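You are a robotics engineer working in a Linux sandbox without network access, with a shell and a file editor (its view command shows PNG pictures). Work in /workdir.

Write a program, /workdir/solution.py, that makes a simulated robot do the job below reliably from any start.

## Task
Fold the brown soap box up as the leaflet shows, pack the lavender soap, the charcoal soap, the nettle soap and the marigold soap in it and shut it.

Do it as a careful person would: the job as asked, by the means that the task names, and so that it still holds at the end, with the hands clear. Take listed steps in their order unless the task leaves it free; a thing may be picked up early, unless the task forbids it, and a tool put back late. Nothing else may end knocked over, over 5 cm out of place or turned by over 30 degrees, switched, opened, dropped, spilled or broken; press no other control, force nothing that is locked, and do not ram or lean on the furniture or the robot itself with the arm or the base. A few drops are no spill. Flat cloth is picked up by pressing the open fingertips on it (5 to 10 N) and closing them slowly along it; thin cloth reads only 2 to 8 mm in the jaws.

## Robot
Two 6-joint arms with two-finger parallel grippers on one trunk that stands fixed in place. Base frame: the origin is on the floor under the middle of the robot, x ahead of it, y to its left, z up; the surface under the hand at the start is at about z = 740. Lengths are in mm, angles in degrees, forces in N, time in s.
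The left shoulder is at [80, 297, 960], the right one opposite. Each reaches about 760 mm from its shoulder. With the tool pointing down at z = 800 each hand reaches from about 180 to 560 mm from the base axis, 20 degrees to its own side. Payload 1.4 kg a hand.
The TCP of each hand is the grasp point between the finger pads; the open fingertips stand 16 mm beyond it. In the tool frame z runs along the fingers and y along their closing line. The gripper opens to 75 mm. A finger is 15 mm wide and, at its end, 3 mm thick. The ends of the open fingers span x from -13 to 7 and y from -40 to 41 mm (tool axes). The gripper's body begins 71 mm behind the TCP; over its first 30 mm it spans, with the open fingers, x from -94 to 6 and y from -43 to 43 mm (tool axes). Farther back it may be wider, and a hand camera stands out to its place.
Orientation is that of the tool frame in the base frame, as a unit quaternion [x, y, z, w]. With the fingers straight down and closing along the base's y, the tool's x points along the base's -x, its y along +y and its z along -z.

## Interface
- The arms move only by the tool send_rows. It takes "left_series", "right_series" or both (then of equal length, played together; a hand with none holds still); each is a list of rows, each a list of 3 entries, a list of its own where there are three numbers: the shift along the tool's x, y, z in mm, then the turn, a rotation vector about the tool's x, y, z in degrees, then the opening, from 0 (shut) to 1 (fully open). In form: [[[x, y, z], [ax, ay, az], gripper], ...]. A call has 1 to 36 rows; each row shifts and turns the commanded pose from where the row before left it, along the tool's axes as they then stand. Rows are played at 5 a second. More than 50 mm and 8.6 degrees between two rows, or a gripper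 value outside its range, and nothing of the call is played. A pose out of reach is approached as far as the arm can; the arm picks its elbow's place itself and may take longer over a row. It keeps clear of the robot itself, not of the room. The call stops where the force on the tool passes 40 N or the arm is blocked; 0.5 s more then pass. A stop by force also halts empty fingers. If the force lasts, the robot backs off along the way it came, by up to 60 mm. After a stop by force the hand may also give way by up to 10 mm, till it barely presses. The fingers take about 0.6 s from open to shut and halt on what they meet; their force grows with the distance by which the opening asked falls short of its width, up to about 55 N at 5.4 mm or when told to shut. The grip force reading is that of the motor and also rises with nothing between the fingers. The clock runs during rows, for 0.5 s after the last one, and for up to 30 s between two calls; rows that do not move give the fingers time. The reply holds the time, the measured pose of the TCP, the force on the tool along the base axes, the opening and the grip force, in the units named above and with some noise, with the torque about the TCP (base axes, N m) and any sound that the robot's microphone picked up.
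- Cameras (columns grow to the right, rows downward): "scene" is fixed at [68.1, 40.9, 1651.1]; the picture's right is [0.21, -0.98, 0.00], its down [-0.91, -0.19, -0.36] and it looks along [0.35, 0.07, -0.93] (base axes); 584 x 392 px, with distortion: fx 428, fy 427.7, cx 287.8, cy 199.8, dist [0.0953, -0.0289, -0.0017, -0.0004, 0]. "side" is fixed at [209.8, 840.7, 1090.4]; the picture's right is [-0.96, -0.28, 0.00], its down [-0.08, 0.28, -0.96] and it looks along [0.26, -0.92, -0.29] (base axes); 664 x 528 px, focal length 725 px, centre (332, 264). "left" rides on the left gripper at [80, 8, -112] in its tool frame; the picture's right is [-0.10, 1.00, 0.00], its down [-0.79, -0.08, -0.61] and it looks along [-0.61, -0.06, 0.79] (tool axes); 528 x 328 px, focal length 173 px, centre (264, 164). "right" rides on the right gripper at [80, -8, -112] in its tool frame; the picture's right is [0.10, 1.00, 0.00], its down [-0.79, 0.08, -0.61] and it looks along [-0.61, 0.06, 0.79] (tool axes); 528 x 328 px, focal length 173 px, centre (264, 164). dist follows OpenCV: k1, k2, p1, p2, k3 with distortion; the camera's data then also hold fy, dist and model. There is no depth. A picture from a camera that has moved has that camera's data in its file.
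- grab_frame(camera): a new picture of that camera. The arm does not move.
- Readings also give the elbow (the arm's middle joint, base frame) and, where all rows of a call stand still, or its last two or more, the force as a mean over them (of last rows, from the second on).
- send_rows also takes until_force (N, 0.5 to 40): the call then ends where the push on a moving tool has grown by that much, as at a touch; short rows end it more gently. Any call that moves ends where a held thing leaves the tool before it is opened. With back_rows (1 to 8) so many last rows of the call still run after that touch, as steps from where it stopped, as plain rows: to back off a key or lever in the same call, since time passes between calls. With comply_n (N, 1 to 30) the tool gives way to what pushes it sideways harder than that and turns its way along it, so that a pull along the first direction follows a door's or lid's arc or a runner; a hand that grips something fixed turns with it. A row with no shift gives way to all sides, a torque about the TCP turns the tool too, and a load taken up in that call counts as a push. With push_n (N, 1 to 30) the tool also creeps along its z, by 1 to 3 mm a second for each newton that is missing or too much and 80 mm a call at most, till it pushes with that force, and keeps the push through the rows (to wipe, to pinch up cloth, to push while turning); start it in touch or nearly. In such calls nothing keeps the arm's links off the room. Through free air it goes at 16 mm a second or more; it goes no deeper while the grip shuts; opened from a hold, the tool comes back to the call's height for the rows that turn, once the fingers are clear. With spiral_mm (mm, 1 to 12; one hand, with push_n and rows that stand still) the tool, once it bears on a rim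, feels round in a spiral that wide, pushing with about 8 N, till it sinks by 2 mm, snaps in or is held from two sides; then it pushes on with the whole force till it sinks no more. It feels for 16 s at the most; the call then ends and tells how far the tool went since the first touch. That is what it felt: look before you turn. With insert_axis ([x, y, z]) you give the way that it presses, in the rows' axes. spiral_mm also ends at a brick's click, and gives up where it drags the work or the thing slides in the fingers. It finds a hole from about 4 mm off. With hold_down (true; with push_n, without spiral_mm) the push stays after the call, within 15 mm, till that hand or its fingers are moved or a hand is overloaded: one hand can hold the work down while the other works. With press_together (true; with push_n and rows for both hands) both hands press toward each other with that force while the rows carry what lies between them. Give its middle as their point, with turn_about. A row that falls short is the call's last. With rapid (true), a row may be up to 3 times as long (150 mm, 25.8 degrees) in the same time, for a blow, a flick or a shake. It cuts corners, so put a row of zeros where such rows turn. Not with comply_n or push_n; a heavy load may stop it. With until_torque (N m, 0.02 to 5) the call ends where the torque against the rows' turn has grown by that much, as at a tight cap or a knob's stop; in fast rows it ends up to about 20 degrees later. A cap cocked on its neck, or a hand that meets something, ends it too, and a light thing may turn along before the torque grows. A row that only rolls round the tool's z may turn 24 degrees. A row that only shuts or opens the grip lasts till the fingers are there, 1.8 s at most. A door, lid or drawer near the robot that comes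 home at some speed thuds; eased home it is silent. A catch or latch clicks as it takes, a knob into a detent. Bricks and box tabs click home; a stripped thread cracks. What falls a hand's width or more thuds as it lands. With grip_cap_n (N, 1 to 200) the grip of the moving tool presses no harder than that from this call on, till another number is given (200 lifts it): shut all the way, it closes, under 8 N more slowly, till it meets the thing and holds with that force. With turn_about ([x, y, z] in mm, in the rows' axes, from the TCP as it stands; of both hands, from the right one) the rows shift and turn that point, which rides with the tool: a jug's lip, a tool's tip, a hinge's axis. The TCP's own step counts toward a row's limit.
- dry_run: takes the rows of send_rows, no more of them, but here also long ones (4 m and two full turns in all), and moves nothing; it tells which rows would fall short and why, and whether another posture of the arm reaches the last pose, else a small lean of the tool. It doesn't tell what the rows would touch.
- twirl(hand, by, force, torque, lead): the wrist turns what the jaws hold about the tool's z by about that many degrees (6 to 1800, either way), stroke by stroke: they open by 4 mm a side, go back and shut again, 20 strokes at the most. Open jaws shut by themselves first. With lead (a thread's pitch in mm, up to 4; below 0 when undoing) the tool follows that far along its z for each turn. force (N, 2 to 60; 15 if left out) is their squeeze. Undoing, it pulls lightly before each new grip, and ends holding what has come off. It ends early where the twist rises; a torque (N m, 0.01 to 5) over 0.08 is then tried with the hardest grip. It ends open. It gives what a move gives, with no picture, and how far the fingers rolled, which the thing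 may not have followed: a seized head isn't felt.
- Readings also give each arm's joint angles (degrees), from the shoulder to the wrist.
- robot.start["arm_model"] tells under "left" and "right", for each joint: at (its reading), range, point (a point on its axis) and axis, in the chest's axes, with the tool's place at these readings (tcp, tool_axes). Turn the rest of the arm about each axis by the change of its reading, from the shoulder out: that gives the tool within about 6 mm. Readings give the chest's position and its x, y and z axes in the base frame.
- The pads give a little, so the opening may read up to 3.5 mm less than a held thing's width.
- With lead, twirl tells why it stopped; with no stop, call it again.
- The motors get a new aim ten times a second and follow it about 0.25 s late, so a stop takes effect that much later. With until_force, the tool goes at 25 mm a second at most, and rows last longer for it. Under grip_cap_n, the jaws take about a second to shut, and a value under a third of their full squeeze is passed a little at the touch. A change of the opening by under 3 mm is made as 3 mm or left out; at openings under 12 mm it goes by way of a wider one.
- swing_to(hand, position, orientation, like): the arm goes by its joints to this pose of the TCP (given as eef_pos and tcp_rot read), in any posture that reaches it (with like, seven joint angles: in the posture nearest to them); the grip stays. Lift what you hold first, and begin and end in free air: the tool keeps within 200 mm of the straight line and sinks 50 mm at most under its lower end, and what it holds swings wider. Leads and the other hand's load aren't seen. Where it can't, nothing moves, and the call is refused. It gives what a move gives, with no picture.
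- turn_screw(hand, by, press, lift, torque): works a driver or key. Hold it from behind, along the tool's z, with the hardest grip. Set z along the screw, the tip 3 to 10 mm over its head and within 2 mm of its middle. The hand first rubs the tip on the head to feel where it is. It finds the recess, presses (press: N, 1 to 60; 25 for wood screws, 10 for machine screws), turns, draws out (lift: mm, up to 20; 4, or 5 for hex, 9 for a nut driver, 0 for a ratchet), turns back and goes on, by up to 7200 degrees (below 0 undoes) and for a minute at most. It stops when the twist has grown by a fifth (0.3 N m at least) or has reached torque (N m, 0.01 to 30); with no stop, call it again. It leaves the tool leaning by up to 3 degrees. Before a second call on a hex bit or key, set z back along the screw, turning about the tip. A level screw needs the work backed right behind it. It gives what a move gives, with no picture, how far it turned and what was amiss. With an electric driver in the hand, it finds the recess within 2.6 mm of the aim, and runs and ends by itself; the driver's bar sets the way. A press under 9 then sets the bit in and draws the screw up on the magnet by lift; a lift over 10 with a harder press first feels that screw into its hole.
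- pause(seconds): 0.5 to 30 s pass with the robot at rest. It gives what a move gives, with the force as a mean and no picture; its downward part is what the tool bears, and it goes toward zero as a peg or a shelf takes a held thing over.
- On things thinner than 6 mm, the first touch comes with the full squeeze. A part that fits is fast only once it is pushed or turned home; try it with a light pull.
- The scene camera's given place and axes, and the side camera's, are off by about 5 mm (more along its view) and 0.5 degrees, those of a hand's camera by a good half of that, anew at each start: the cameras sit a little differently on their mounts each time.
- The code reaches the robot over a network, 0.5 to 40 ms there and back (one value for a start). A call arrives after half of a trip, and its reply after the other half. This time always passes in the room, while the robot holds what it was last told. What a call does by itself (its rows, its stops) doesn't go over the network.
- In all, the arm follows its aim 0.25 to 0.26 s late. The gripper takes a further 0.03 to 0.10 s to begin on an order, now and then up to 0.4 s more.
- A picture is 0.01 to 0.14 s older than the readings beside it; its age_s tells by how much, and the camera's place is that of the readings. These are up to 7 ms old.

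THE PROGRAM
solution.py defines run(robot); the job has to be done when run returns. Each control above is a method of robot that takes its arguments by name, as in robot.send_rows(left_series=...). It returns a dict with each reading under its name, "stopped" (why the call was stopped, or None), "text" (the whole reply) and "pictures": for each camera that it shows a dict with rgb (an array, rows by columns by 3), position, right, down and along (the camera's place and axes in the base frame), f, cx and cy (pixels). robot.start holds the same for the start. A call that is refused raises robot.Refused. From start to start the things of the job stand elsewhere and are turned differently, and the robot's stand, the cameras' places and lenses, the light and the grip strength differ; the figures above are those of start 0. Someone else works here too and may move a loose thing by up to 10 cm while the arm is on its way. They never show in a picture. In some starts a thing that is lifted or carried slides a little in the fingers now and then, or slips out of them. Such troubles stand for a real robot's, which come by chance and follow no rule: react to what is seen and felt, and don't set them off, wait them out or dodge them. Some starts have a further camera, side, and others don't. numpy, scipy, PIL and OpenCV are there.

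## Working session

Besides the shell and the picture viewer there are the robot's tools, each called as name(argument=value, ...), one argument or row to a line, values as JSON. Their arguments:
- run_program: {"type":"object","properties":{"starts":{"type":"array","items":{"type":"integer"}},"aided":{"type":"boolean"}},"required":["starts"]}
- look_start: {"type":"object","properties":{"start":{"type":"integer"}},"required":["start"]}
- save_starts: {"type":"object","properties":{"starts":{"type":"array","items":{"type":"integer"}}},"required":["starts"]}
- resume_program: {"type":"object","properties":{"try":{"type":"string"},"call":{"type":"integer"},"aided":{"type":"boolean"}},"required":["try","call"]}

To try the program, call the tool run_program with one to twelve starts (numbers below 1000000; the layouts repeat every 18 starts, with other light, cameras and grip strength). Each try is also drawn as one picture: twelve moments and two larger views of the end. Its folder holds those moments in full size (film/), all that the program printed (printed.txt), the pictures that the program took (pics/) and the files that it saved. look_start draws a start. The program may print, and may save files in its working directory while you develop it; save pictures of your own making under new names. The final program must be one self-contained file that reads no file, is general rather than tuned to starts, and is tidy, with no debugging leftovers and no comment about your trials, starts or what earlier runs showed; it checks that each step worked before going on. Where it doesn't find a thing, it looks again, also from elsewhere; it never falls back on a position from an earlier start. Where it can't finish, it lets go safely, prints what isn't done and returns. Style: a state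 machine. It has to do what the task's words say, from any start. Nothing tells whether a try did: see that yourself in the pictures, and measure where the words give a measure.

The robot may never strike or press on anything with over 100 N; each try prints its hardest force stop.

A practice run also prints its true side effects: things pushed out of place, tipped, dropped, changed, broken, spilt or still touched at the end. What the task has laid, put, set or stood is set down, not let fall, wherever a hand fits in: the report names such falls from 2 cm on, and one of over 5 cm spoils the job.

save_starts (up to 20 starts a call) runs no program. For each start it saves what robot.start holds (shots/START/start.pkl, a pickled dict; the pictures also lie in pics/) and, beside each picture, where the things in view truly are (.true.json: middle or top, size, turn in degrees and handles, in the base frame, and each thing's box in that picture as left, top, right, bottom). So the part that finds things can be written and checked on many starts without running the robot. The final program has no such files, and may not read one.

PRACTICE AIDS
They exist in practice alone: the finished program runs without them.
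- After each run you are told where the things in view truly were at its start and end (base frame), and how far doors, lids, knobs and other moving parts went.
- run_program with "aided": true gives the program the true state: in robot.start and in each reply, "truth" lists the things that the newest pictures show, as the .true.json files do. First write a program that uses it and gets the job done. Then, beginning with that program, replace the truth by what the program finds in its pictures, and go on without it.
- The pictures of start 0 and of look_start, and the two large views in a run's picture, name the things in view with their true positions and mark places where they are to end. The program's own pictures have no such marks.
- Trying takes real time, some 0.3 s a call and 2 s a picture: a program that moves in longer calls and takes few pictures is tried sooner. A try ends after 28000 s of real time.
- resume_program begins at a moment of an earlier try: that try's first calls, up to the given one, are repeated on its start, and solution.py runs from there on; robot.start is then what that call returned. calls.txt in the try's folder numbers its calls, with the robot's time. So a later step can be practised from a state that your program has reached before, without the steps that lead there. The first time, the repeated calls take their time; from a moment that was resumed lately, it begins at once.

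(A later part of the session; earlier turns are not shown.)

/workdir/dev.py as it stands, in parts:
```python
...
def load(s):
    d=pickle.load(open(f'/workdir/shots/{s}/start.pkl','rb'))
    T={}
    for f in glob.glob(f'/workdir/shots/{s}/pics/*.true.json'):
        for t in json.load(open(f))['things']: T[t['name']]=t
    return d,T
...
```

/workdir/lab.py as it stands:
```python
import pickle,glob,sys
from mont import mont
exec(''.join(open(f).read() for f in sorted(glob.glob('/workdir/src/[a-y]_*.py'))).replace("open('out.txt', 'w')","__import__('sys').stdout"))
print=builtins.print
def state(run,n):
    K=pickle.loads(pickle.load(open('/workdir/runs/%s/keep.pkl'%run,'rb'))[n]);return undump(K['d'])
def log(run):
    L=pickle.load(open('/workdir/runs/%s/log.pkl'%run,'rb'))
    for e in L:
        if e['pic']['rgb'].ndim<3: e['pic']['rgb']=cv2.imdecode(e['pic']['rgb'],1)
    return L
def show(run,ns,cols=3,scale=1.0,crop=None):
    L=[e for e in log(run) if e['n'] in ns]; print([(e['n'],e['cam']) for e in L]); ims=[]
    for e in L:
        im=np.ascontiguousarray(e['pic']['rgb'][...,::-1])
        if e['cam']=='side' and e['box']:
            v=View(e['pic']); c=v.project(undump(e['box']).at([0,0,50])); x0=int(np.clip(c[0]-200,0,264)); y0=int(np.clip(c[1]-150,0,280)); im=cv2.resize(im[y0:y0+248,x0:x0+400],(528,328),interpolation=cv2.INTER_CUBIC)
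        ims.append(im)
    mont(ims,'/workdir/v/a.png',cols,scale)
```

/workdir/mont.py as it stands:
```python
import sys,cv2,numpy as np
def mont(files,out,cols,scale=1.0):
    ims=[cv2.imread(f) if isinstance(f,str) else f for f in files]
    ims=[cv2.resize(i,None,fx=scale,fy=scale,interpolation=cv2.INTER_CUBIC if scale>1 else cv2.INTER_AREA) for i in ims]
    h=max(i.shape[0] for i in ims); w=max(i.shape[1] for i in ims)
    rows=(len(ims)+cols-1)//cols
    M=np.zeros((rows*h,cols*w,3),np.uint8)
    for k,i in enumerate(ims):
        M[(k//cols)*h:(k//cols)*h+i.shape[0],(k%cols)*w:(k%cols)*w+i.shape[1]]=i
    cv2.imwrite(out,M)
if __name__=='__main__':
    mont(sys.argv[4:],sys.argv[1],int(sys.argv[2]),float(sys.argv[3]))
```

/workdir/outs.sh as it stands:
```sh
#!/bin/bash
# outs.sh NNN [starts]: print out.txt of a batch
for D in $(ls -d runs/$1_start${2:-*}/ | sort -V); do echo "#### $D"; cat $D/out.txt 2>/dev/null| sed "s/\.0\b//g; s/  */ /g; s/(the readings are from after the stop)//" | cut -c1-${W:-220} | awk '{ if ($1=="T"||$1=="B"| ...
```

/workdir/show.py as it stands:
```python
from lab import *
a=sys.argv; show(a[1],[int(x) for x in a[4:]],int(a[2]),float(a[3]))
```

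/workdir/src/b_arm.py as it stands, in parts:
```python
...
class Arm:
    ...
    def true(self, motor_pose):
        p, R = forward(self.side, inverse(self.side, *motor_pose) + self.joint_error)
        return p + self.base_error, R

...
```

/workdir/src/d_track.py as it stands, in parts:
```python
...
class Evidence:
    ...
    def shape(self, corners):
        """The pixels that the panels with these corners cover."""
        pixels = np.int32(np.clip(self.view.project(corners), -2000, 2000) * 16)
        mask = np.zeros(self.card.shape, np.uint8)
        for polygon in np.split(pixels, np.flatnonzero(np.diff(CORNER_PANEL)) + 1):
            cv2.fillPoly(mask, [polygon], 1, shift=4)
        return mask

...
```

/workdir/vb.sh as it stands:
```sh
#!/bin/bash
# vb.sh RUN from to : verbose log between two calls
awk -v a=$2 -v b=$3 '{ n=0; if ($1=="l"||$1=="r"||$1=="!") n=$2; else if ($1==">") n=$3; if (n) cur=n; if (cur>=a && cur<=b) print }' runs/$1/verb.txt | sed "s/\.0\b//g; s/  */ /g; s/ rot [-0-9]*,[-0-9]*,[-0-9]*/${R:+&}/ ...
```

```bash
cd /workdir; R=1 ./vb.sh 087_start44 356 430; echo; R=1 ./vb.sh 087_start52 392 445
```

```text
 > knead_front 356
 l 357 3,33,75 tip 0,34,76 rot 1,0,0 F -7,4,0 w0 
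 l 358 3,33,3 -5,0,-26 tip -3,35,2 rot 1,1,0 F 4,0,16 w0 
 r 359 -161,-28,82 tip -160,-27,84 rot 0,0,0 F 4,4,0 w75 
 r 360 -161,-28,22 tip -161,-27,24 rot 0,0,0 F 0,1,0 w75 
 r 361 -85,-28,43 tip -91,-30,40 rot 0,1,0 F 1,3,0 w14.6 
 r 363 -114,-28,11 -1,0,-8 tip -106,-30,30 rot -1,-2,-1 F -4,-1,16 w3 
 r 364 -97,-28,38 6,0,2 tip -87,-31,42 rot -2,-2,-1 F -8,-3,1 w2.3 
 r 365 -76,-28,45 6,0,-1 tip -74,-32,44 rot -1,0,-1 F -2,4,2 w2.3 
 r 366 -101,-28,35 tip -100,-30,37 rot -1,0,0 F 5,7,1 w2.3 
 r 367 -104,-28,91 tip -107,-28,85 rot 0,1,0 F -2,-5,-1 w40.3 
 r 368 -106,-63,130 tip -108,-59,127 rot 0,0,0 F 1,1,1 w40.3 
 l 368 5,68,130 tip 4,67,127 rot 0,0,0 F -1,-1,-1 w0 
 T 397,-20,4 F=46 T=35 
 > roll_front 374
 l 375 15,37,75 tip 14,38,76 rot 0,0,0 F -6,4,1 w0 
 l 376 15,37,3 -3,0,-16 tip 11,40,2 rot 1,0,0 F 5,-2,15 w0 
 r 377 -123,-42,115 tip -124,-41,117 rot 0,0,0 F -4,-4,-1 w44 
 r 378 -123,-42,60 tip -122,-40,62 rot 0,0,0 F -1,-1,2 w44 
 r 379 -123,-42,60 tip -124,-42,60 rot 0,0,0 F 0,1,1 w44 
 r 380 -99,-42,66 2,0,0 tip -96,-43,65 rot 0,-1,0 F -4,-2,0 w43.9 
 r 381 -76,-42,68 2,0,0 tip -76,-42,70 rot 0,-1,0 F -3,-3,1 w43.9 
 r 382 -56,-42,63 2,0,-2 tip -56,-42,62 rot 0,0,0 F -4,-2,3 w43.9 
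 r 383 -44,-42,54 2,0,-3 tip -49,-43,52 rot 0,1,0 F -9,-3,6 w43.8 
 r 384 -40,-42,45 2,0,-5 tip -49,-43,48 rot 0,2,0 F -6,0,12 w43.7 
 r 385 -42,-42,45 2,0,-3 tip -45,-43,47 rot -1,0,0 F -10,-4,10 w43.7 
 r 386 -38,-42,39 1,0,-9 tip -47,-42,44 rot -1,1,0 F -3,3,12 w43.9 
 r 387 -38,-42,39 1,0,-9 tip -47,-42,44 rot -1,1,0 F -3,1,12 w43.9 
 r 388 -38,-42,39 1,0,-12 tip -48,-42,40 rot -1,2,0 F -4,3,16 w43.9 
 r 389 -39,-42,36 1,0,-12 tip -49,-46,22 rot -1,3,0 F 1,0,4 w41.1 
 r 390 -47,-42,18 1,0,-12 tip -47,-47,6 rot -1,0,0 F 0,0,4 w34.2 
 r 391 -81,-42,26 0,0,-5 tip -81,-50,26 rot -3,-2,1 F -3,-2,0 w24.3 
 r 392 -74,-42,24 0,0,-2 tip -76,-50,22 rot -3,-1,1 F -5,-4,2 w13.6 
 r 393 -71,-42,23 0,0,-2 tip -73,-48,14 rot -3,0,1 F 6,7,-5 w8.6 
 r 395 -71,-42,20 0,0,-12 tip -74,-49,9 rot -2,0,1 F 0,3,9 w9.5 
 r 396 -71,-42,20 0,0,-20 tip -75,-50,8 rot -2,0,1 F -4,-3,13 w9.5 
 r 397 -71,-42,20 0,0,-28 tip -77,-50,5 rot -3,0,1 F 1,0,22 w9.6 
 r 398 -84,-42,80 tip -86,-43,76 rot -1,0,0 F 1,0,-3 w30.5 
 r 399 -86,-77,130 tip -84,-75,126 rot 0,0,0 F 0,1,-1 w30.5 
 l 399 17,72,130 tip 16,71,127 rot 1,0,0 F -1,-1,-2 w0 
 T 397,-22,4 F=52 T=52 I=65 LS=87 RS=87 
 > roll_front 405
 l 406 15,37,75 tip 14,36,78 rot 0,0,0 F -6,4,1 w0 
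 l 407 15,37,3 -3,0,-16 tip 11,39,1 rot 1,1,0 F 1,2,17 w0 
 r 408 -82,-42,103 tip -84,-41,101 rot 0,0,0 F -1,-2,1 w43.7 
 r 409 -82,-42,48 tip -83,-40,48 rot 0,0,0 F -1,-1,2 w43.7 
 r 410 -74,-42,36 2,0,0 tip -65,-41,46 rot 0,-3,0 F -2,0,3 w43.6 
 r 411 -66,-42,37 2,0,0 tip -57,-39,41 rot 0,-2,-1 F -6,-3,6 w43.7 
 r 412 -58,-42,34 2,0,-2 tip -56,-39,38 rot 1,-1,1 F -3,-2,9 w43.7 
 r 413 -53,-42,31 2,0,-3 tip -51,-40,25 rot 0,0,0 F -1,0,4 w43.8 
 r 414 -52,-42,30 2,0,-5 tip -53,-41,24 rot 1,1,0 F 4,3,2 w43.9 
 r 415 -47,-42,20 1,0,-9 tip -53,-47,7 rot -1,1,0 F -5,-4,3 w34 
 r 416 -81,-42,26 0,0,-5 tip -91,-50,15 rot -2,1,0 F -9,-3,-1 w22.6 
 r 417 -74,-42,24 0,0,-2 tip -79,-51,20 rot -2,0,0 F -6,-2,-1 w15 
 r 418 -71,-42,23 0,0,-2 tip -76,-50,16 rot -2,1,1 F -1,0,-1 w8.8 
 r 420 -71,-42,20 0,0,-12 tip -77,-50,12 rot -2,1,1 F -4,-1,10 w9.7 
 r 421 -71,-42,20 0,0,-20 tip -77,-50,10 rot -2,1,1 F -1,0,15 w9.7 
 r 422 -71,-42,20 0,0,-28 tip -78,-50,9 rot -2,1,1 F 0,0,22 w9.8 
 r 423 -84,-42,80 tip -85,-43,75 rot -1,0,0 F 1,0,-3 w29.6 
 r 424 -87,-77,130 tip -86,-72,128 rot 0,0,0 F 1,1,0 w29.6 
 l 424 18,72,130 tip 17,69,128 rot 1,0,0 F 0,-1,-2 w0 
 T 395,-23,5 I=68 FL=-16 
 > roll_front 430

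 > roll_front 392
 r 393 15,-37,75 tip 14,-37,75 rot 0,0,0 F -7,-2,1 w0 
 r 394 15,-37,3 -3,0,-16 tip 11,-37,0 rot -1,1,0 F 2,1,15 w0 
 l 395 -120,42,116 tip -123,44,115 rot 0,1,0 F -2,6,-1 w44.2 
 l 396 -120,42,61 tip -122,42,63 rot 0,0,0 F -1,-1,3 w44.2 
 l 397 -120,42,61 tip -121,42,60 rot 0,0,0 F 0,-1,1 w44.2 
 l 398 -98,42,65 2,0,0 tip -94,43,66 rot 0,-1,0 F -2,3,1 w43.8 
 l 399 -76,42,68 3,0,0 tip -73,43,68 rot 0,-1,0 F -2,1,-1 w43.8 
 l 400 -56,42,63 3,0,-2 tip -59,43,62 rot 0,1,0 F -3,1,2 w43.8 
 l 401 -44,42,54 3,0,-3 tip -45,44,52 rot 1,1,0 F -6,5,3 w43.8 
 l 402 -40,42,45 2,0,-5 tip -45,43,49 rot 1,1,0 F -3,1,8 w43.8 
 l 403 -38,42,39 1,0,-9 tip -46,43,43 rot 1,1,0 F -6,4,12 w43.8 
 l 404 -38,42,39 1,0,-9 tip -46,43,43 rot 1,1,0 F -4,1,13 w44.2 
 l 405 -38,42,39 1,0,-12 tip -46,43,41 rot 1,2,-1 F -7,3,16 w44.2 
 l 406 -38,42,37 1,0,-15 tip -48,43,39 rot 1,1,0 F -6,3,19 w44.2 
 l 407 -39,42,35 1,0,-18 tip -56,52,9 rot 2,4,0 F -1,0,6 w41.3 
 l 408 -81,42,26 0,0,-5 tip -80,54,26 rot 4,-2,0 F -10,5,6 w24.6 
 l 409 -74,42,24 0,0,-2 tip -75,54,21 rot 4,-1,0 F -3,1,2 w13.4 
 l 410 -71,42,23 0,0,-2 tip -73,53,15 rot 3,0,0 F 0,-1,-2 w8.6 
 l 412 -71,42,20 0,0,-12 tip -74,53,12 rot 3,0,0 F 2,-3,9 w9.3 
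 l 413 -71,42,20 0,0,-20 tip -76,53,10 rot 3,0,0 F 1,-1,14 w9.3 
 l 414 -71,42,20 0,0,-28 tip -77,54,8 rot 3,0,0 F 0,-2,22 w9.6 
 l 415 -84,42,80 tip -83,46,76 rot 1,0,0 F -1,0,-3 w30.4 
 l 416 -82,77,130 tip -81,76,127 rot 0,0,0 F 1,-2,0 w30.4 
 r 416 13,-72,130 tip 12,-72,124 rot 0,1,0 F 0,1,-4 w0 
 T 396,1,3 F=52 T=49 I=66 RBE=86 ERR 4,1,0 FL-14
 > roll_front 422
 r 423 15,-37,75 tip 14,-38,75 rot 0,0,0 F -8,-2,1 w0 
 r 424 15,-37,3 -3,0,-16 tip 11,-37,0 rot -1,1,0 F 3,1,16 w0 
 l 425 -81,42,105 tip -83,44,106 rot 0,0,0 F -4,7,0 w44.2 
 l 426 -81,42,50 tip -82,42,52 rot 0,0,0 F 0,-1,4 w44.2 
 l 427 -81,42,50 tip -82,42,49 rot 0,0,0 F -1,2,3 w44.2 
 l 428 -73,42,38 2,0,0 tip -66,42,46 rot 0,-2,0 F -4,7,4 w43.8 
 l 429 -66,42,39 3,0,0 tip -58,42,44 rot 0,-2,0 F -3,4,7 w44.2 
 l 430 -58,42,36 3,0,-2 tip -56,42,41 rot 0,-1,0 F -5,3,11 w44.2 
 l 431 -52,42,33 3,0,-3 tip -52,41,40 rot 0,-1,0 F -9,4,15 w43.8 
 l 432 -51,42,32 2,0,-5 tip -52,41,39 rot 0,0,0 F -4,-1,16 w44.2 
 l 433 -44,42,29 3,0,-3 tip -38,39,35 rot -1,-1,0 F -6,2,16 w44.2 
 l 434 -41,42,31 1,0,-9 tip -40,40,33 rot 0,-1,0 F -5,3,10 w41.3 
 l 435 -42,42,29 1,0,-12 tip -40,40,32 rot 0,-1,0 F -3,-1,12 w40.6 
 l 436 -42,42,28 1,0,-15 tip -41,39,31 rot 0,-1,0 F 1,-3,16 w40.3 
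 l 437 -43,42,27 1,0,-18 tip -42,39,31 rot 0,-1,0 F -1,-2,20 w40 
 l 438 -43,42,27 1,0,-21 tip -43,40,29 rot 0,-1,0 F -2,0,22 w40 
 l 439 -44,42,25 1,0,-24 tip -45,41,27 rot 0,-1,0 F -2,-2,25 w39.4 
 l 440 -45,42,23 1,0,-27 tip -47,42,24 rot 0,0,0 F -1,-1,26 w38.7 
 l 441 -47,42,20 1,0,-27 tip -48,42,23 rot 0,0,0 F 0,-3,27 w37.4 
 l 442 -47,42,19 1,0,-27 tip -49,42,22 rot 0,0,0 F -1,1,27 w37.4 
 l 442 -47,42,19 1,0,-27 tip -49,42,22 rot 0,0,0 F -1,1,27 w37.4 
 r 442 15,-37,3 -3,0,-16 tip 10,-37,0 rot -1,1,0 F 2,1,14 w0 
## TROUBLE 445 rolling_front the inner wall does not go down
 T 397,2,1 T=35 ERR FL-14
```

```bash
cd /workdir; R=1 ./vb.sh 087_start47 423 454;  echo; R=1 ./vb.sh 087_start28 424 452; echo; R=1 ./vb.sh 087_start41 340 369
```

```text
 > roll_front 423
 r 424 15,-37,75 tip 16,-41,74 rot 0,0,0 F -5,-3,2 w0 
 r 425 15,-37,3 -3,0,-16 tip 13,-42,2 rot -1,0,0 F -1,-3,19 w0 
 l 426 -124,42,112 tip -125,41,114 rot 0,0,0 F 0,0,2 w44 
 l 427 -124,42,57 tip -125,41,60 rot 0,0,0 F 0,-1,3 w44 
 l 428 -124,42,57 tip -122,41,57 rot 0,0,0 F 0,0,2 w44 
 l 429 -101,42,63 2,0,0 tip -97,43,63 rot 0,-1,0 F -7,6,0 w43.8 
 l 430 -76,42,68 2,0,0 tip -76,43,66 rot 0,0,0 F -5,3,1 w43.8 
 l 431 -56,42,63 2,0,-2 tip -61,43,62 rot 0,1,0 F -8,5,2 w43.8 
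 l 432 -44,42,54 2,0,-3 tip -53,44,52 rot 0,2,0 F -7,2,5 w43.5 
 l 433 -40,42,45 2,0,-5 tip -52,45,49 rot 1,3,0 F -13,2,14 w43.5 
 l 434 -42,42,45 2,0,-3 tip -37,43,48 rot 0,-1,0 F -8,-1,6 w43.7 
 l 435 -38,42,39 1,0,-9 tip -37,40,43 rot 0,-1,0 F -1,-2,9 w44.2 
 l 436 -38,42,39 1,0,-9 tip -37,40,43 rot 0,-1,0 F -2,0,9 w44.2 
 l 437 -38,42,39 1,0,-12 tip -41,41,36 rot 0,0,-1 F -4,3,11 w44.2 
 l 438 -41,42,32 1,0,-12 tip -49,45,17 rot 0,2,-1 F 0,-1,2 w40.3 
 ! 439 ['stopped in row 4 (left hand): the held thing left the tool; ']
 l 440 -81,42,26 0,0,-5 tip -83,49,21 rot 2,0,0 F 0,0,3 w21.9 
 r 440 15,-37,3 -3,0,-16 tip 15,-40,2 rot -1,0,0 F 2,1,16 w0 
 l 440 -81,42,26 0,0,-5 tip -83,49,21 rot 2,0,0 F 0,0,3 w21.9 
 l 441 -74,42,24 0,0,-2 tip -75,49,19 rot 2,0,-1 F -1,1,2 w14.4 
 l 442 -71,42,23 0,0,-2 tip -72,47,20 rot 1,0,-2 F -2,2,1 w9 
 l 444 -71,42,20 0,0,-12 tip -73,47,18 rot 1,0,-1 F 4,-1,11 w9.4 
 l 445 -71,42,20 0,0,-20 tip -73,48,17 rot 1,0,-1 F 1,-1,18 w9.4 
 l 446 -71,42,20 0,0,-28 tip -75,48,14 rot 2,0,-1 F -1,0,24 w9.8 
 l 447 -84,42,80 tip -83,43,76 rot 1,0,0 F 2,-1,-3 w30.4 
 l 448 -87,77,130 tip -86,74,128 rot 0,0,0 F 1,-1,0 w30.4 
 r 448 18,-72,130 tip 12,-72,119 rot -3,1,0 F -6,0,-2 w0 
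 T 399,5,-6 F=52 T=49 I=65 ERR LBE+14
 > shift_box 454 395

 > roll_front 424
 r 425 15,-37,75 tip 16,-39,75 rot 0,0,0 F -8,-3,0 w0 
 r 426 15,-37,3 -3,0,-16 tip 11,-41,0 rot -1,1,0 F 3,0,16 w0 
 l 427 -117,42,118 tip -118,42,117 rot 0,0,0 F -3,5,0 w44.1 
 l 428 -117,42,63 tip -118,41,63 rot 0,0,0 F 1,-1,2 w44.1 
 l 429 -95,42,66 2,0,0 tip -92,40,69 rot 0,-1,0 F -1,3,-1 w43.8 
 l 430 -76,42,68 2,0,0 tip -72,41,70 rot 0,-1,0 F -6,4,1 w43.8 
 l 431 -56,42,63 2,0,-2 tip -57,41,64 rot 0,0,0 F -4,1,2 w43.8 
 l 432 -44,42,54 2,0,-3 tip -46,41,53 rot 0,0,0 F -4,2,4 w43.8 
 l 433 -40,42,45 2,0,-5 tip -44,42,46 rot 0,1,0 F -2,-1,6 w43.8 
 l 434 -38,42,39 1,0,-9 tip -46,41,42 rot 1,1,0 F -5,0,14 w43.8 
 l 435 -38,42,38 1,0,-9 tip -46,41,41 rot 1,1,0 F -3,-1,12 w43.8 
 l 436 -39,42,37 1,0,-12 tip -46,43,25 rot 1,1,0 F 0,-2,5 w44.1 
 l 437 -46,42,21 1,0,-12 tip -46,44,12 rot 1,0,0 F -1,0,7 w34.2 
 l 438 -81,42,26 0,0,-5 tip -80,47,21 rot 3,-2,-1 F -11,4,3 w24.9 
 l 439 -74,42,24 0,0,-2 tip -75,47,18 rot 2,-1,-1 F -4,2,0 w14.5 
 l 440 -71,42,23 0,0,-2 tip -71,45,18 rot 1,0,-1 F 0,-1,1 w9 
 l 442 -71,42,20 0,0,-12 tip -71,46,17 rot 1,0,-1 F -5,3,12 w9.3 
 l 443 -71,42,20 0,0,-20 tip -72,46,15 rot 1,0,-1 F -2,1,18 w9.6 
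 ! 444 ['heard: click, click']
 l 444 -71,42,20 0,0,-28 tip -73,46,4 rot 1,0,-1 F 0,0,21 w9.6 
 l 445 -84,42,80 tip -84,42,78 rot 0,0,0 F 3,-1,-1 w29.6 
 l 446 -86,77,130 tip -86,74,130 rot 0,-1,0 F 2,-2,0 w29.6 
 r 446 17,-72,130 tip 13,-73,125 rot 0,0,0 F -1,1,-2 w0 
 T 399,4,-5 F=89 T=79 I=100 LS=90 LFE=90 RS=90 RFE=90 
 > seat_front 452

 > roll_front 340
 l 341 15,37,75 tip 16,41,75 rot 0,0,0 F -11,3,0 w0 
 l 342 15,37,3 -3,0,-16 tip 11,41,1 rot 1,1,0 F -1,1,15 w0 
 r 343 -121,-42,112 tip -122,-42,114 rot 0,0,-1 F -2,-3,-1 w43.9 
 r 344 -121,-42,57 tip -119,-39,62 rot 1,0,0 F 3,3,0 w43.9 
 r 345 -121,-42,57 tip -121,-42,57 rot 0,0,0 F 5,3,-1 w43.9 
 r 346 -100,-42,61 1,0,0 tip -96,-42,62 rot 0,-1,0 F -3,-1,1 w43.9 
 r 347 -75,-42,68 2,0,0 tip -73,-42,67 rot 0,-1,0 F -7,-4,2 w43.9 
 r 348 -56,-42,63 2,0,-2 tip -58,-42,62 rot 0,0,0 F -4,-1,0 w43.9 
 r 349 -44,-42,54 2,0,-3 tip -47,-42,53 rot 0,1,0 F -5,-3,4 w43.9 
 r 350 -40,-42,45 2,0,-5 tip -42,-42,46 rot 0,0,0 F -1,2,8 w43.9 
 r 351 -38,-42,39 1,0,-9 tip -43,-42,39 rot 0,1,0 F -3,1,10 w43.9 
 r 352 -39,-42,35 1,0,-9 tip -43,-42,37 rot 0,1,0 F -4,1,8 w41 
 r 353 -40,-42,33 1,0,-12 tip -45,-42,32 rot 0,1,0 F -3,-1,11 w41 
 r 354 -43,-42,28 1,0,-12 tip -45,-43,20 rot 0,0,0 F -3,-2,7 w38.2 
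 r 355 -81,-42,26 0,0,-5 tip -80,-44,23 rot -2,-1,1 F -8,-3,3 w26.6 
 r 356 -74,-42,24 0,0,-2 tip -73,-45,23 rot -2,-1,1 F 6,7,0 w13.3 
 r 357 -71,-42,23 0,0,-2 tip -71,-44,23 rot 0,0,1 F 0,0,2 w9 
 r 359 -71,-42,20 0,0,-12 tip -71,-45,21 rot 0,0,1 F 1,2,16 w9.4 
 r 360 -71,-42,20 0,0,-20 tip -72,-45,19 rot -1,0,1 F -3,-1,18 w9.7 
 ! 361 ['heard: click, click']
 r 361 -71,-42,20 0,0,-28 tip -72,-45,10 rot -1,1,1 F -1,0,22 w10.1 
 r 362 -84,-42,80 tip -84,-41,78 rot 0,0,0 F 0,0,-2 w29.5 
 r 363 -86,-77,130 tip -86,-72,130 rot 0,0,0 F 2,3,0 w29.5 
 l 363 17,72,130 tip 15,73,126 rot 0,1,0 F 3,-1,-2 w0 
 T 447,-13,5 F=89 T=79 I=100 LS=92 LFE=90 RS=92 RFE=90 ERR FL-14
 > seat_front 369
```

```bash
cd /workdir; ./outs.sh 087 30 | awk '/seat_front/{p=1} p'; ./outs.sh 087 38 | awk '/seat_front/{p=1} p';  ./outs.sh 087 49 | awk '/seat_front/{p=1} p'
```

```text
 > seat_front 452 T 398,22,-3 T=89 I=90 ERR FL-14
 > shift_box 468 362 T 361,20,-0 
 > carry_soap 484 nettle right (300,-174,-6) ->(399,-23) (0, 0, 0) T 361,20,-0 RBE=90 
 > carry_soap 510 charcoal left (450,238,-1) ->(397,62) (0, 180, 0) T 361,20,-0 LBE=89 
 > carry_soap 537 lavender left (353,297,-0) ->(337,61) (0, 180, 0) T 361,20,-0 
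 > carry_soap 563 marigold right (475,-280,-13) ->(338,-24) (0, 0, 0) T 361,20,-0 
 > fold_flap 587 T 362,17,-0 FL=60 
 > fold_wing 613 left T 362,17,-0 L=25 FL=47 LW=64 
 > fold_wing 641 right T 358,15,-3 B=41 FL=43 RW=59 
 > lower_lid 662 T 356,15,-4 FL=48 
 > lower_lid 681 T 353,15,-5 B=45 L=32 
 > lower_lid 700 T 349,16,-6 
 > shift_box 718 362 T 355,10,-1 B=8 
 > lower_lid 736 T 327,15,-5 B=18 LBE=95 RBE=94 
GAVE UP lowering_lid
 > seat_front 547
 ! 550 ['heard: click, click'] T 406,2,-6 T=90 I=89 
 > shift_box 560 362 T 367,-2,1 
 > carry_soap 586 lavender left (376,198,0) ->(403,43) (0, 180, 0) T 367,-28,-5 B=19 
 > shift_box 619 362 T 362,-1,-0 
 > carry_soap 641 charcoal left (490,137,-18) ->(398,42) (0, 180, 6) T 364,-7,-2 ERR 0,4,0 
 > carry_soap 676 lavender left (374,195,-2) ->(341,41) (0, 180, 0) T 350,-37,-12 
 > shift_box 708 362 T 363,-1,-1 
 > carry_soap 731 charcoal left (396,49,-86) ->(400,42) (0, 180, 0) T 363,-1,-1 LBE=89 
 > carry_soap 766 lavender left (375,194,-2) ->(339,43) (0, 180, 0) T 357,-18,-6 RBE=86 
 > shift_box 800 362 T 363,-1,-1 
 > carry_soap 821 lavender left (376,192,-2) ->(341,43) (0, 180, 0) T 346,76,-32 T 346,76,-32 
 > shift_box 861 362 T 362,2,1 ERR 0,5,0 
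GAVE UP packing
 > seat_front 423
 ! 428 ['heard: click, click'] T 442,30,-1 T=88 I=91 
 > shift_box 438 362 T 365,30,-0 
 > carry_soap 461 lavender left (357,258,-72) ->(400,73) (0, 180, 0) T 365,30,-0 LBE=89 
 > carry_soap 488 charcoal left (455,249,0) ->(340,72) (0, 180, 0) T 365,30,-0 
 > carry_soap 516 marigold right (491,-216,-64) ->(400,-14) (0, 0, 0) T 365,30,-0 
 > carry_soap 544 nettle right (631,-194,-72) ->(450,-195) (90, 90, 36)
 ! 555 ['stopped in row 8 (right hand): the held thing left the tool; ']
 l 555 -74,300,175 tip -74,298,174 rot -1,0,0 F 1,-1,1 w75 
 r 555 86,-224,65 tip 120,-225,63 rot 0,0,-15 F 3,0,-1 w28.2 
## TROUBLE 558 packing stopped in row 8 (right hand): the held thing left the tool; T 365,30,-0 
 > carry_soap 588 nettle right (546,-184,-40) ->(340,-14) (0, 0, 18) T 365,30,-0 
 > carry_soap 616 nettle right (545,-184,-40) ->(340,-14) (0, 0, 18) T 365,30,-0 
 > carry_soap 644 nettle right (546,-184,-41) ->(340,-14) (0, 0, 18) T 365,30,-0 
 > carry_soap 672 nettle right (544,-184,-41) ->(340,-13) (0, 0, 18) T 365,30,-0 
 > carry_soap 700 nettle right (546,-184,-40) ->(340,-13) (0, 0, 18) T 365,30,-0 
 > carry_soap 728 nettle right (545,-184,-40) ->(340,-14) (0, 0, 18) T 365,30,-0 
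GAVE UP packing
```

```bash
cd /workdir; ./outs.sh 087 43; for s in 22 28 30 38 41 44 47 49 52; do ./outs.sh 087 $s | awk '/pry_front/{exit} {print}' | grep -E "####|TROUBLE|!|ERR" | cut -c1-150; done
```

```text
#### runs/087_start43/

survey 482,57,-84 edge 145 room [148. 621.] stations [338. 395. 362.]
off [ 2.1 3.2 -0.1]
 > carry_soap 44 lavender left (310,247,22) ->(350,285) (0, 0, 0)
 > carry_soap 63 marigold right (369,-280,-81) ->(355,-300) (0, 0, 0) T 482,57,-84 
 > turn_blank 89 T 425,51,-64 
 > turn_blank 107 T 361,39,-43 
 > turn_blank 126
 ! 136 ["left hand out of reach, : row 1 (row 1: the arm would meet the robot's body; short by 8 mm and 0 degrees)"]
 l 136 -139,12,3 -1,-4,-7 tip -131,27,6 rot 1,-1,0 F 1,8,17 w0 
 r 136 209,-38,3 1,4,-7 tip 209,-52,4 rot -1,0,0 F -1,-8,10 w0 
## TROUBLE 139 turning a pose is out of reach T 342,21,-23 
 > turn_blank 154 T 336,9,-5 
 > raise_side 172 left T 336,10,-5 LS=87 LFE=-38 LBE=-38 
 > raise_side 210 right T 336,10,-5 RS=86 RFE=-38 RBE=-38 
 > fold_ear 247 left 1 T 335,11,-4 LBE=94 
 > fold_ear 269 right 1 T 335,9,-5 RBE=95 
 > tip_tray 293 T 336,9,-5 B=5 tilt 2 
 > tip_tray 315 T 337,9,-5 tilt 6 ERR F+18 LFE+19 RFE+23
 > tip_tray 337 T 338,9,-5 tilt 7 ERR F+20 LFE+21 RFE+27
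 > tip_tray 357 T 338,9,-5 tilt 8 ERR F+24 LFE+27 RFE+29
 > tip_tray 377 T 338,8,-5 tilt 8 ERR F+24 LFE+29 RFE+29
GAVE UP easing_back
#### runs/087_start22/
#### runs/087_start28/
 ! 139 ['stopped in row 9 (right hand): the force on the tool passed its limit at 40 N ; ']
## TROUBLE 142 raising_sides stopped in row 9 (right hand): the force on the tool passed T 322,-4,-4 RS=7 
#### runs/087_start30/
## TROUBLE 56 clearing a finger landed on the lavender soap T 402,58,-38 
#### runs/087_start38/
 ! 345 ['stopped in row 7 (right hand): the force on the tool passed its limit at 40 N ; ']
## TROUBLE 348 easing_back stopped in row 7 (right hand): the force on the tool passed T 321,-21,5 
 ! 367 ['the left forearm leant on something, up to 5 N'] T 320,-21,5 B=35 RW=7 
 > fold_ear 389 left -1 T 392,6,-2 LFE=84 ERR FL-14
 > fold_ear 406 right -1 T 391,3,-1 RFE=84 ERR FL-14
#### runs/087_start41/
 ! 225 ['stopped in row 7 (right hand): the force on the tool passed its limit at 40 N ; ']
## TROUBLE 228 easing_back stopped in row 7 (right hand): the force on the tool passed 
 ! 235 ['right hand out of reach, : row 3 (row 3: joint 4 at its end (1 is at the shoulder); short by 11 mm and 0 degrees)'] T 364,-12,0 
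 > fold_ear 289 right -1 T 440,-9,1 FL=-16 RFE=83 ERR LW-16
#### runs/087_start44/
## TROUBLE 57 clearing the nettle soap is not in the fingers T 431,-36,-0 
#### runs/087_start47/
#### runs/087_start49/
#### runs/087_start52/
 ! 90 ['stopped in row 9 (left hand): the force on the tool passed its limit at 40 N ; ']
## TROUBLE 93 raising_sides stopped in row 9 (left hand): the force on the tool passed i T 310,-46,11 LS=8 
 ! 281 ['stopped in row 7 (right hand): the force on the tool passed its limit at 40 N ; ']
## TROUBLE 284 easing_back stopped in row 7 (right hand): the force on the tool passed T 319,0,2 
```

```bash
cd /workdir; for s in 22 28 30 38 41 44 47 49 52; do ./outs.sh 087 $s | grep -A4 -E "tip_tray" | grep -v -E "shift_box|fold_ear"| cut -c1-150; echo; done; R=1 ./vb.sh 087_start43 293 337
```

```text
 > tip_tray 234 T 323,-1,-0 B=7 
 > tip_tray 254 T 326,-1,-0 
 > raise_back 274 T 326,-1,-0 B=34 LW=7 

 > tip_tray 240 T 324,-3,-4 B=10 
 > raise_back 262 T 324,-3,-3 B=34 RW=9 

 > tip_tray 274 T 359,20,1 B=7 
 > raise_back 296 T 359,20,1 B=34 LW=8 

 > tip_tray 322 T 321,-21,4 B=7 
 > raise_back 342
 ! 345 ['stopped in row 7 (right hand): the force on the tool passed its limit at 40 N ; ']
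 l 345 10,0,3 0,0,-22 tip 14,-5,10 rot -2,0,0 F 0,0,0 w0 
 r 345 186,-100,0 0,2,-2 tip 189,-124,6 rot 0,0,0 F 6,-1,0 w0 

 > tip_tray 180 T 360,-12,0 B=7 
 > tip_tray 200 T 363,-11,-1 B=13 
 > raise_back 222
 ! 225 ['stopped in row 7 (right hand): the force on the tool passed its limit at 40 N ; ']
 l 225 10,0,3 0,0,-22 tip 13,-4,10 rot -1,-1,0 F 1,-1,0 w0 
 r 225 186,-100,0 0,2,-2 tip 190,-116,8 rot 1,-2,1 F -1,0,0 w0 

 > tip_tray 239 T 360,-20,1 B=7 
 > tip_tray 259 T 361,-20,1 
 > raise_back 279 T 361,-20,1 B=34 RW=8 

 > tip_tray 262 T 358,-5,1 B=6 
 > tip_tray 284 T 361,-6,1 B=12 
 > raise_back 304 T 358,-6,-1 B=33 RW=8 

 > tip_tray 251 T 364,28,-1 B=8 
 > raise_back 271 T 364,28,-1 B=35 LW=9 

 > tip_tray 237 T 318,-1,1 B=7 
 > tip_tray 257 T 319,-1,1 B=11 
 > raise_back 278
 ! 281 ['stopped in row 7 (right hand): the force on the tool passed its limit at 40 N ; ']
 l 281 10,0,3 0,0,-22 tip 14,-3,9 rot -1,0,0 F 0,0,0 w0 
 r 281 186,-100,0 0,2,-2 tip 185,-116,5 rot 1,-1,1 F 0,0,0 w0 

 > tip_tray 293
 r 294 104,-8,75 tip 102,-12,75 rot 0,0,-1 F -4,-4,0 w0 
 l 294 6,91,75 tip 7,91,77 rot 0,0,0 F 0,0,0 w40 
 r 295 104,-8,12 tip 104,-11,14 rot 0,0,0 F 0,0,1 w0 
 l 295 6,91,18 tip 6,90,21 rot -1,0,0 F 2,-1,3 w40 
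 l 296 6,91,18 tip 5,93,16 rot 0,0,0 F -3,2,0 w40 
 r 296 104,-8,12 tip 103,-9,10 rot 0,0,0 F -3,-1,0 w0 
 l 297 6,91,18 tip 8,91,19 rot 0,0,0 F 2,-2,-1 w40 
 l 298 6,91,18 tip 7,93,17 rot 0,0,0 F -3,2,1 w40 
 r 299 104,-8,3 0,0,-27 tip 102,-11,5 rot -1,0,0 F 0,0,18 w0 
 l 301 11,91,32 1,0,4 tip 12,92,32 rot 0,0,0 F -7,2,-4 w2.2 
 l 302 19,91,44 2,0,4 tip 18,91,47 rot 0,0,0 F -9,5,-2 w2.2 
 l 303 27,91,52 2,0,3 tip 25,92,55 rot 0,0,0 F -6,1,-3 w2.2 
 l 304 33,91,57 3,0,3 tip 31,93,60 rot 0,1,0 F -14,4,-1 w2.2 
 l 305 12,91,34 tip 13,91,34 rot 0,0,0 F 6,-4,0 w2.2 
 r 306 104,-8,16 tip 102,-10,11 rot 0,1,0 F 8,4,-4 w0 
 l 307 6,91,18 tip 9,90,18 rot 0,1,0 F 3,-2,2 w2.2 
 l 309 3,126,130 tip 5,126,128 rot 0,0,0 F 1,0,-2 w26.2 
 r 309 107,-43,130 tip 107,-43,128 rot 0,0,0 F 6,4,-1 w0 
 T 336,9,-5 B=5 tilt 2 
 > tip_tray 315
 r 316 104,-8,75 tip 104,-10,76 rot 0,0,0 F -4,-4,2 w0 
 l 316 6,91,75 tip 8,91,76 rot 0,0,0 F -2,1,0 w40 
 r 317 104,-8,12 tip 105,-10,16 rot 0,0,0 F 5,3,0 w0 
 l 317 6,91,18 tip 9,91,21 rot 0,0,0 F -1,0,3 w40 
 l 318 6,91,18 tip 7,91,18 rot 0,0,0 F 2,-1,1 w40 
 r 318 104,-8,12 tip 105,-11,10 rot 0,0,0 F -9,-5,2 w0 
 r 319 104,-8,12 tip 103,-6,12 rot 0,0,0 F -2,-1,1 w0 
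 r 320 104,-8,12 tip 105,-8,12 rot 0,0,0 F 4,4,-2 w0 
 r 321 104,-8,3 0,0,-27 tip 104,-10,5 rot -1,0,0 F -2,-1,19 w0 
 l 323 11,91,32 1,0,4 tip 12,92,30 rot 1,-1,0 F -7,3,-3 w2 
 l 324 19,91,44 2,0,4 tip 19,92,45 rot 0,0,0 F -9,5,-3 w2 
 l 325 27,91,52 2,0,3 tip 25,92,54 rot 0,0,0 F -7,3,-2 w2 
 l 326 33,91,57 3,0,3 tip 30,92,59 rot 0,0,0 F -9,4,-2 w2 
 l 327 12,91,34 tip 13,91,34 rot 0,1,0 F 7,-2,-2 w2 
 r 328 104,-8,16 tip 101,-9,11 rot 0,1,0 F 3,1,-3 w0 
 l 329 6,91,18 tip 8,90,19 rot 0,0,0 F 6,-3,-3 w2 
 l 331 3,126,130 tip 4,127,128 rot 0,0,0 F 1,0,-3 w26 
 r 331 107,-43,130 tip 107,-42,127 rot -1,0,0 F -1,0,-2 w0 
 T 337,9,-5 tilt 6 ERR F+18 LFE+19 RFE+23
 > tip_tray 337
```

```bash
cd /workdir; ls runs/087_start43 runs/087_start43/film; python3 - <<EOF
from lab import *
L=log('087_start43'); print([(e['n'],e['cam']) for e in L if e['n']>300])
EOF
```

```text
runs/087_start43:
calls.txt
film
film.png
keep.pkl
log.pkl
out.txt
pics
printed.txt
solution.py
verb.txt

runs/087_start43/film:
00_0s.png
01_41s.png
02_64s.png
03_96s.png
04_142s.png
05_188s.png
06_271s.png
07_345s.png
08_395s.png
09_458s.png
10_516s.png
11_549s.png
[(312, 'left'), (313, 'right'), (315, 'scene'), (334, 'left'), (335, 'right'), (337, 'scene'), (354, 'left'), (355, 'right'), (357, 'scene'), (374, 'left'), (375, 'right'), (377, 'scene'), (394, 'left'), (395, 'right'), (397, 'scene')]
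```

```bash
cd /workdir; python3 show.py 087_start43 3 1.0 394 395 397; python3 - <<EOF
import cv2,numpy as np
a=cv2.imread('/workdir/v/a.png'); b=cv2.imread('/workdir/runs/087_start43/film/11_549s.png'); print(a.shape,b.shape)
w=max(a.shape[1],b.shape[1]); c=np.zeros((a.shape[0]+b.shape[0],w,3),np.uint8); c[:a.shape[0],:a.shape[1]]=a; c[a.shape[0]:,:b.shape[1]]=b; cv2.imwrite('/workdir/v/a.png',c)
EOF
```

```text
[(394, 'left'), (395, 'right'), (397, 'scene')]
(392, 1752, 3) (400, 640, 3)
```

View /workdir/v/a.png

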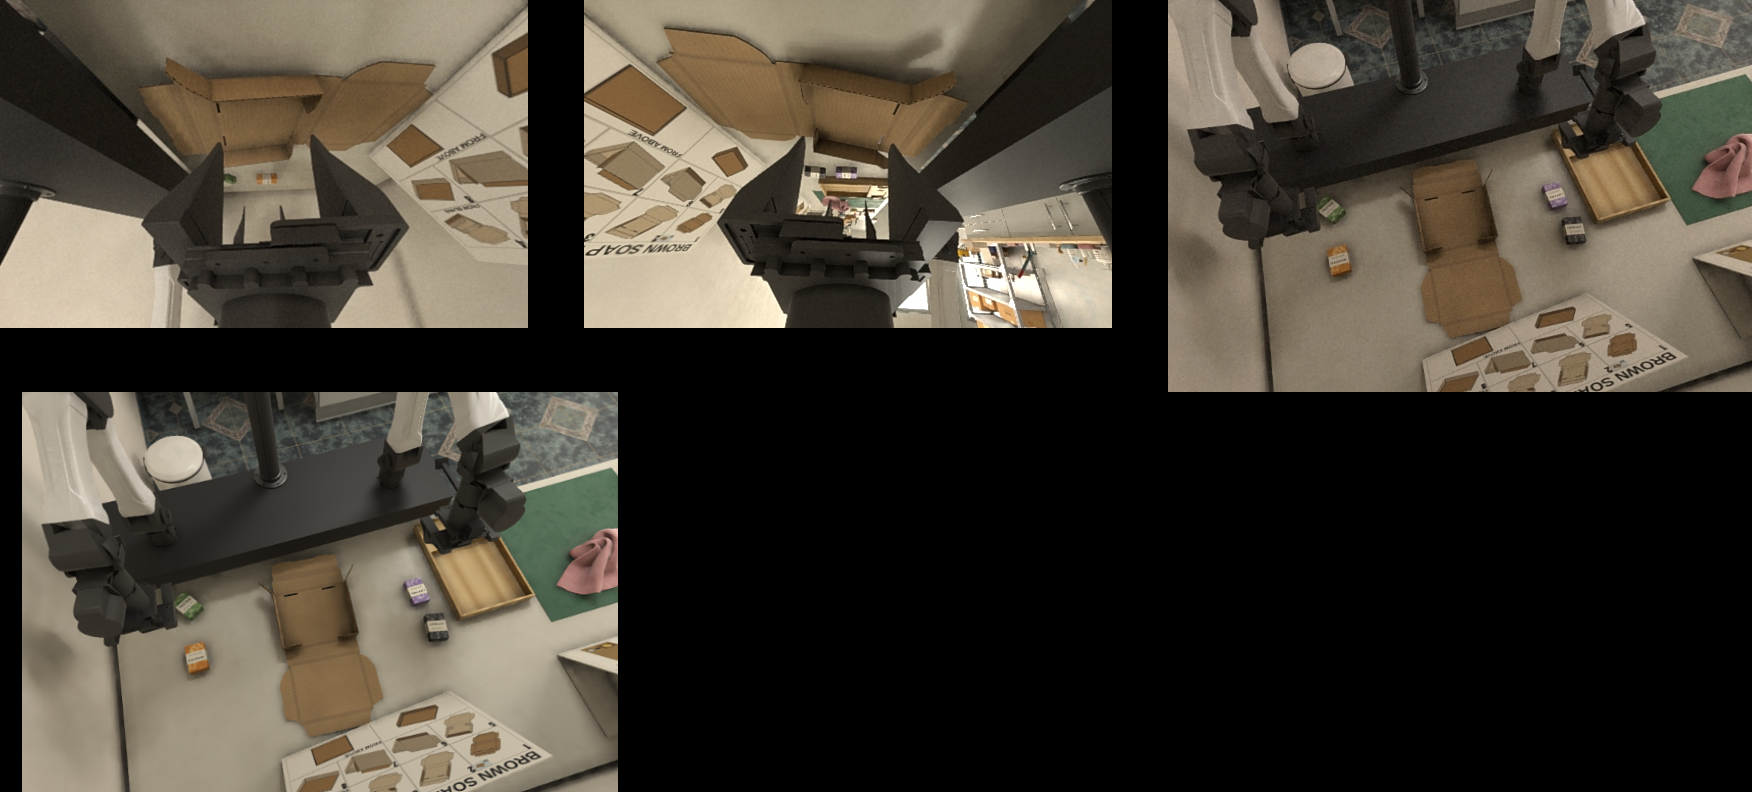

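```bash
cd /workdir; python3 - <<EOF
from lab import *
L={e['n']:e for e in log('087_start43')}
a=L[394]['pic']['rgb'][40:200,330:528,::-1]; b=L[395]['pic']['rgb'][10:200,40:240,::-1]; c=L[397]['pic']['rgb'][250:392,230:430,::-1]
ims=[cv2.resize(np.ascontiguousarray(x),(600,480),interpolation=cv2.INTER_CUBIC) for x in (a,b,c)]
cv2.imwrite('v/a.png',np.hstack(ims))
T=L[397]['T']; print([k for k in T]); 
for k in T:
    if 'leaf' in k or 'flap' in k or k in('lid','back wall'): print(k,T[k])
EOF
python3 - <<EOF
import json,glob
for s in range(18):
    f=glob.glob('/workdir/shots/%d/pics/*scene*.true.json'%s)
    if not f: continue
    T=json.load(open(f[0])); T=T if isinstance(T,list) else T.get('things',T)
    print(s,[(t['name'],t.get('centre',t.get('top')),t.get('size'),t.get('yaw')) for t in T if 'leaf' in t['name']])
EOF
```

```text
['box', 'lavender soap', 'inside', 'charcoal soap', 'nettle soap', 'marigold soap', 'right front ear', 'right lid wing', 'right back ear', 'right side', 'front wall', 'wall top', 'inner wall', 'lid', 'back wall', 'lid flap', 'gift crate', 'left front ear', 'left side', 'left back ear', 'left lid wing']
lid {'name': 'brown soap box lid', 'centre': [508.0, -54.0, 742.0], 'moves': 'turns', 'axis': [-0.39, -0.92, 0.0], 'pivot': [444.0, -27.0, 742.0], 'now': 0.1, 'shut_open': [90.0, 0.0]}
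back wall {'name': 'brown soap box back wall', 'centre': [428.0, -3.0, 742.0], 'moves': 'turns', 'axis': [-0.09, -1.0, 0.0], 'pivot': [409.0, -2.0, 741.0], 'now': 10.7, 'shut_open': [90.0, 0.0]}
lid flap {'name': 'brown soap box lid flap', 'centre': [585.0, -87.0, 742.0], 'handles': [[592.0, -90.0, 742.0]], 'moves': 'turns', 'axis': [-0.39, -0.92, 0.0], 'pivot': [571.0, -81.0, 741.0], 'now': 0.3, 'shut_open': [90.0, 0.0]}
0 []
1 []
2 []
3 []
4 []
5 []
6 []
7 []
8 []
9 []
10 []
11 []
12 []
13 []
14 []
15 []
16 []
17 []
```

View /workdir/v/a.png

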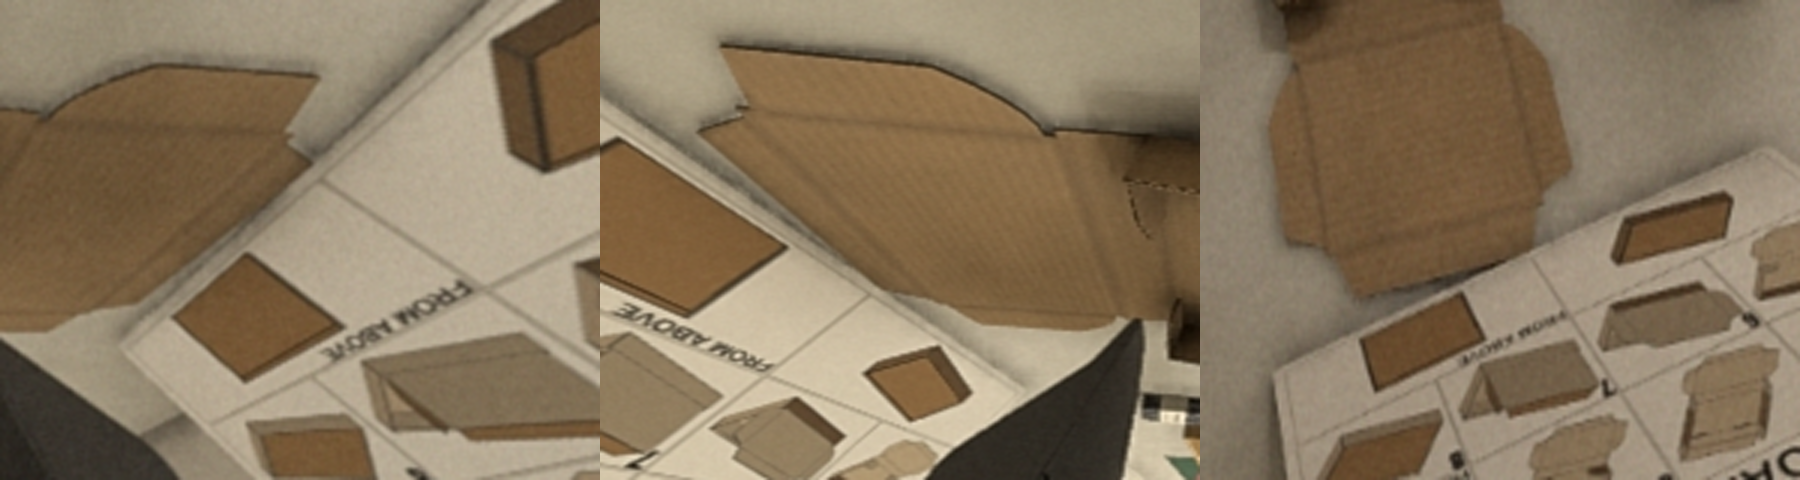

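```bash
cd /workdir; R=1 ./vb.sh 087_start41 200 262 | grep -v "^ . 20[1-9]" ; R=1 ./vb.sh 087_start28 262 274; python3 show.py 087_start41 3 1.0 219 220 226 227 228
```

```text
 > tip_tray 200
 r 210 27,-91,52 2,0,3 tip 25,-93,55 rot 0,0,0 F -13,-4,0 w2.2 
 r 211 33,-91,57 3,0,3 tip 30,-93,60 rot 0,1,0 F -13,-5,-1 w2.2 
 r 212 12,-91,34 tip 12,-91,34 rot 0,1,0 F 4,2,1 w2.2 
 l 213 104,8,16 tip 100,10,11 rot 0,1,0 F 5,-2,-2 w0 
 r 214 6,-91,18 tip 8,-90,18 rot 0,0,0 F 4,3,0 w2.2 
 r 216 6,-126,130 tip 5,-127,125 rot 0,0,0 F -1,1,-3 w25.9 
 l 216 104,43,130 tip 104,44,125 rot 1,0,0 F 6,-3,-1 w0 
 T 363,-11,-1 B=13 
 > raise_back 222
 l 223 10,0,75 tip 6,3,77 rot 0,0,0 F -4,3,0 w0 
 r 223 186,-146,65 tip 186,-147,63 rot 0,-2,0 F 12,-1,-2 w0 
 l 224 10,0,3 0,0,-22 tip 8,4,4 rot 1,0,0 F 0,1,21 w0 
 r 224 186,-146,2 0,0,-2 tip 186,-148,2 rot 0,-1,0 F 0,-1,3 w0 
 ! 225 ['stopped in row 7 (right hand): the force on the tool passed its limit at 40 N (the readings are from after the stop); ']
 l 225 10,0,3 0,0,-22 tip 13,-4,10 rot -1,-1,0 F 1,-1,0 w0 
 r 225 186,-100,0 0,2,-2 tip 190,-116,8 rot 1,-2,1 F -1,0,0 w0 
## TROUBLE 228 easing_back stopped in row 7 (right hand): the force on the tool passed 
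 ! 235 ['right hand out of reach, : row 3 (row 3: joint 4 at its end (1 is at the shoulder); short by 11 mm and 0 degrees)']
 T 364,-12,0 
 > raise_back 243
 l 244 10,0,75 tip 9,0,79 rot 0,0,0 F 3,-2,0 w0 
 r 244 186,-146,65 tip 187,-147,64 rot 0,-3,0 F 7,-1,1 w0 
 l 245 10,0,3 0,0,-22 tip 8,3,3 rot 1,0,0 F 2,-1,18 w0 
 r 245 186,-146,2 0,0,-2 tip 185,-148,2 rot 0,-1,0 F -1,-1,2 w0 
 r 246 186,-100,0 0,2,-2 tip 188,-103,2 rot 0,-2,0 F -11,-4,6 w0 
 r 247 57,-92,111 -2,0,-1 tip 80,-101,103 rot -2,-5,-1 F 11,-2,-3 w0 
 r 248 169,-150,59 tip 170,-151,61 rot 0,0,0 F -3,1,2 w0 
 r 249 169,-185,130 tip 170,-185,125 rot 0,-2,0 F 1,0,0 w0 
 l 249 10,35,130 tip 10,36,128 rot 1,0,0 F 0,-1,-1 w0 
 T 364,-12,0 B=34 RW=8 
 > shift_box 255 443
 r 256 0,-91,71 tip -8,-89,73 rot 0,0,0 F -4,-3,-1 w39.6 
 r 257 0,-91,16 tip -1,-89,18 rot 0,0,0 F 0,1,1 w39.6 
 r 258 0,-91,16 tip -1,-93,15 rot 0,0,0 F -3,-2,0 w39.6 
 r 259 0,-91,16 tip 2,-90,16 rot 0,0,0 F -2,-1,0 w39.6 
 r 260 0,-91,16 tip 2,-91,17 rot 0,0,0 F 0,0,1 w39.6 
 r 262 0,-91,16 tip 1,-89,17 rot 0,0,0 F -6,-3,0 w2.2 
 > raise_back 262
 l 263 10,0,75 tip 8,2,77 rot 0,0,0 F -5,4,-1 w0 
 r 263 186,-146,65 tip 183,-150,63 rot 0,0,0 F -3,0,0 w0 
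 l 264 10,0,3 0,0,-22 tip 8,5,5 rot 1,0,0 F -4,3,24 w0 
 r 264 186,-146,2 0,0,-2 tip 181,-149,0 rot -1,1,0 F 0,0,2 w0 
 r 265 186,-100,0 0,2,-2 tip 182,-109,0 rot -1,1,0 F -3,-5,4 w0 
 r 266 57,-92,111 -2,0,-1 tip 79,-101,101 rot -2,-4,-1 F 13,-2,-3 w0 
 r 267 169,-150,59 tip 171,-149,58 rot 0,0,0 F -3,1,0 w0 
 r 268 171,-185,130 tip 170,-184,124 rot 0,0,0 F 1,1,-1 w0 
 l 268 8,35,130 tip 6,36,127 rot 1,0,0 F 0,0,-2 w0 
 T 324,-3,-3 B=34 RW=9 
 > shift_box 274 395
[(219, 'left'), (220, 'right'), (226, 'left'), (227, 'right'), (228, 'side')]
```

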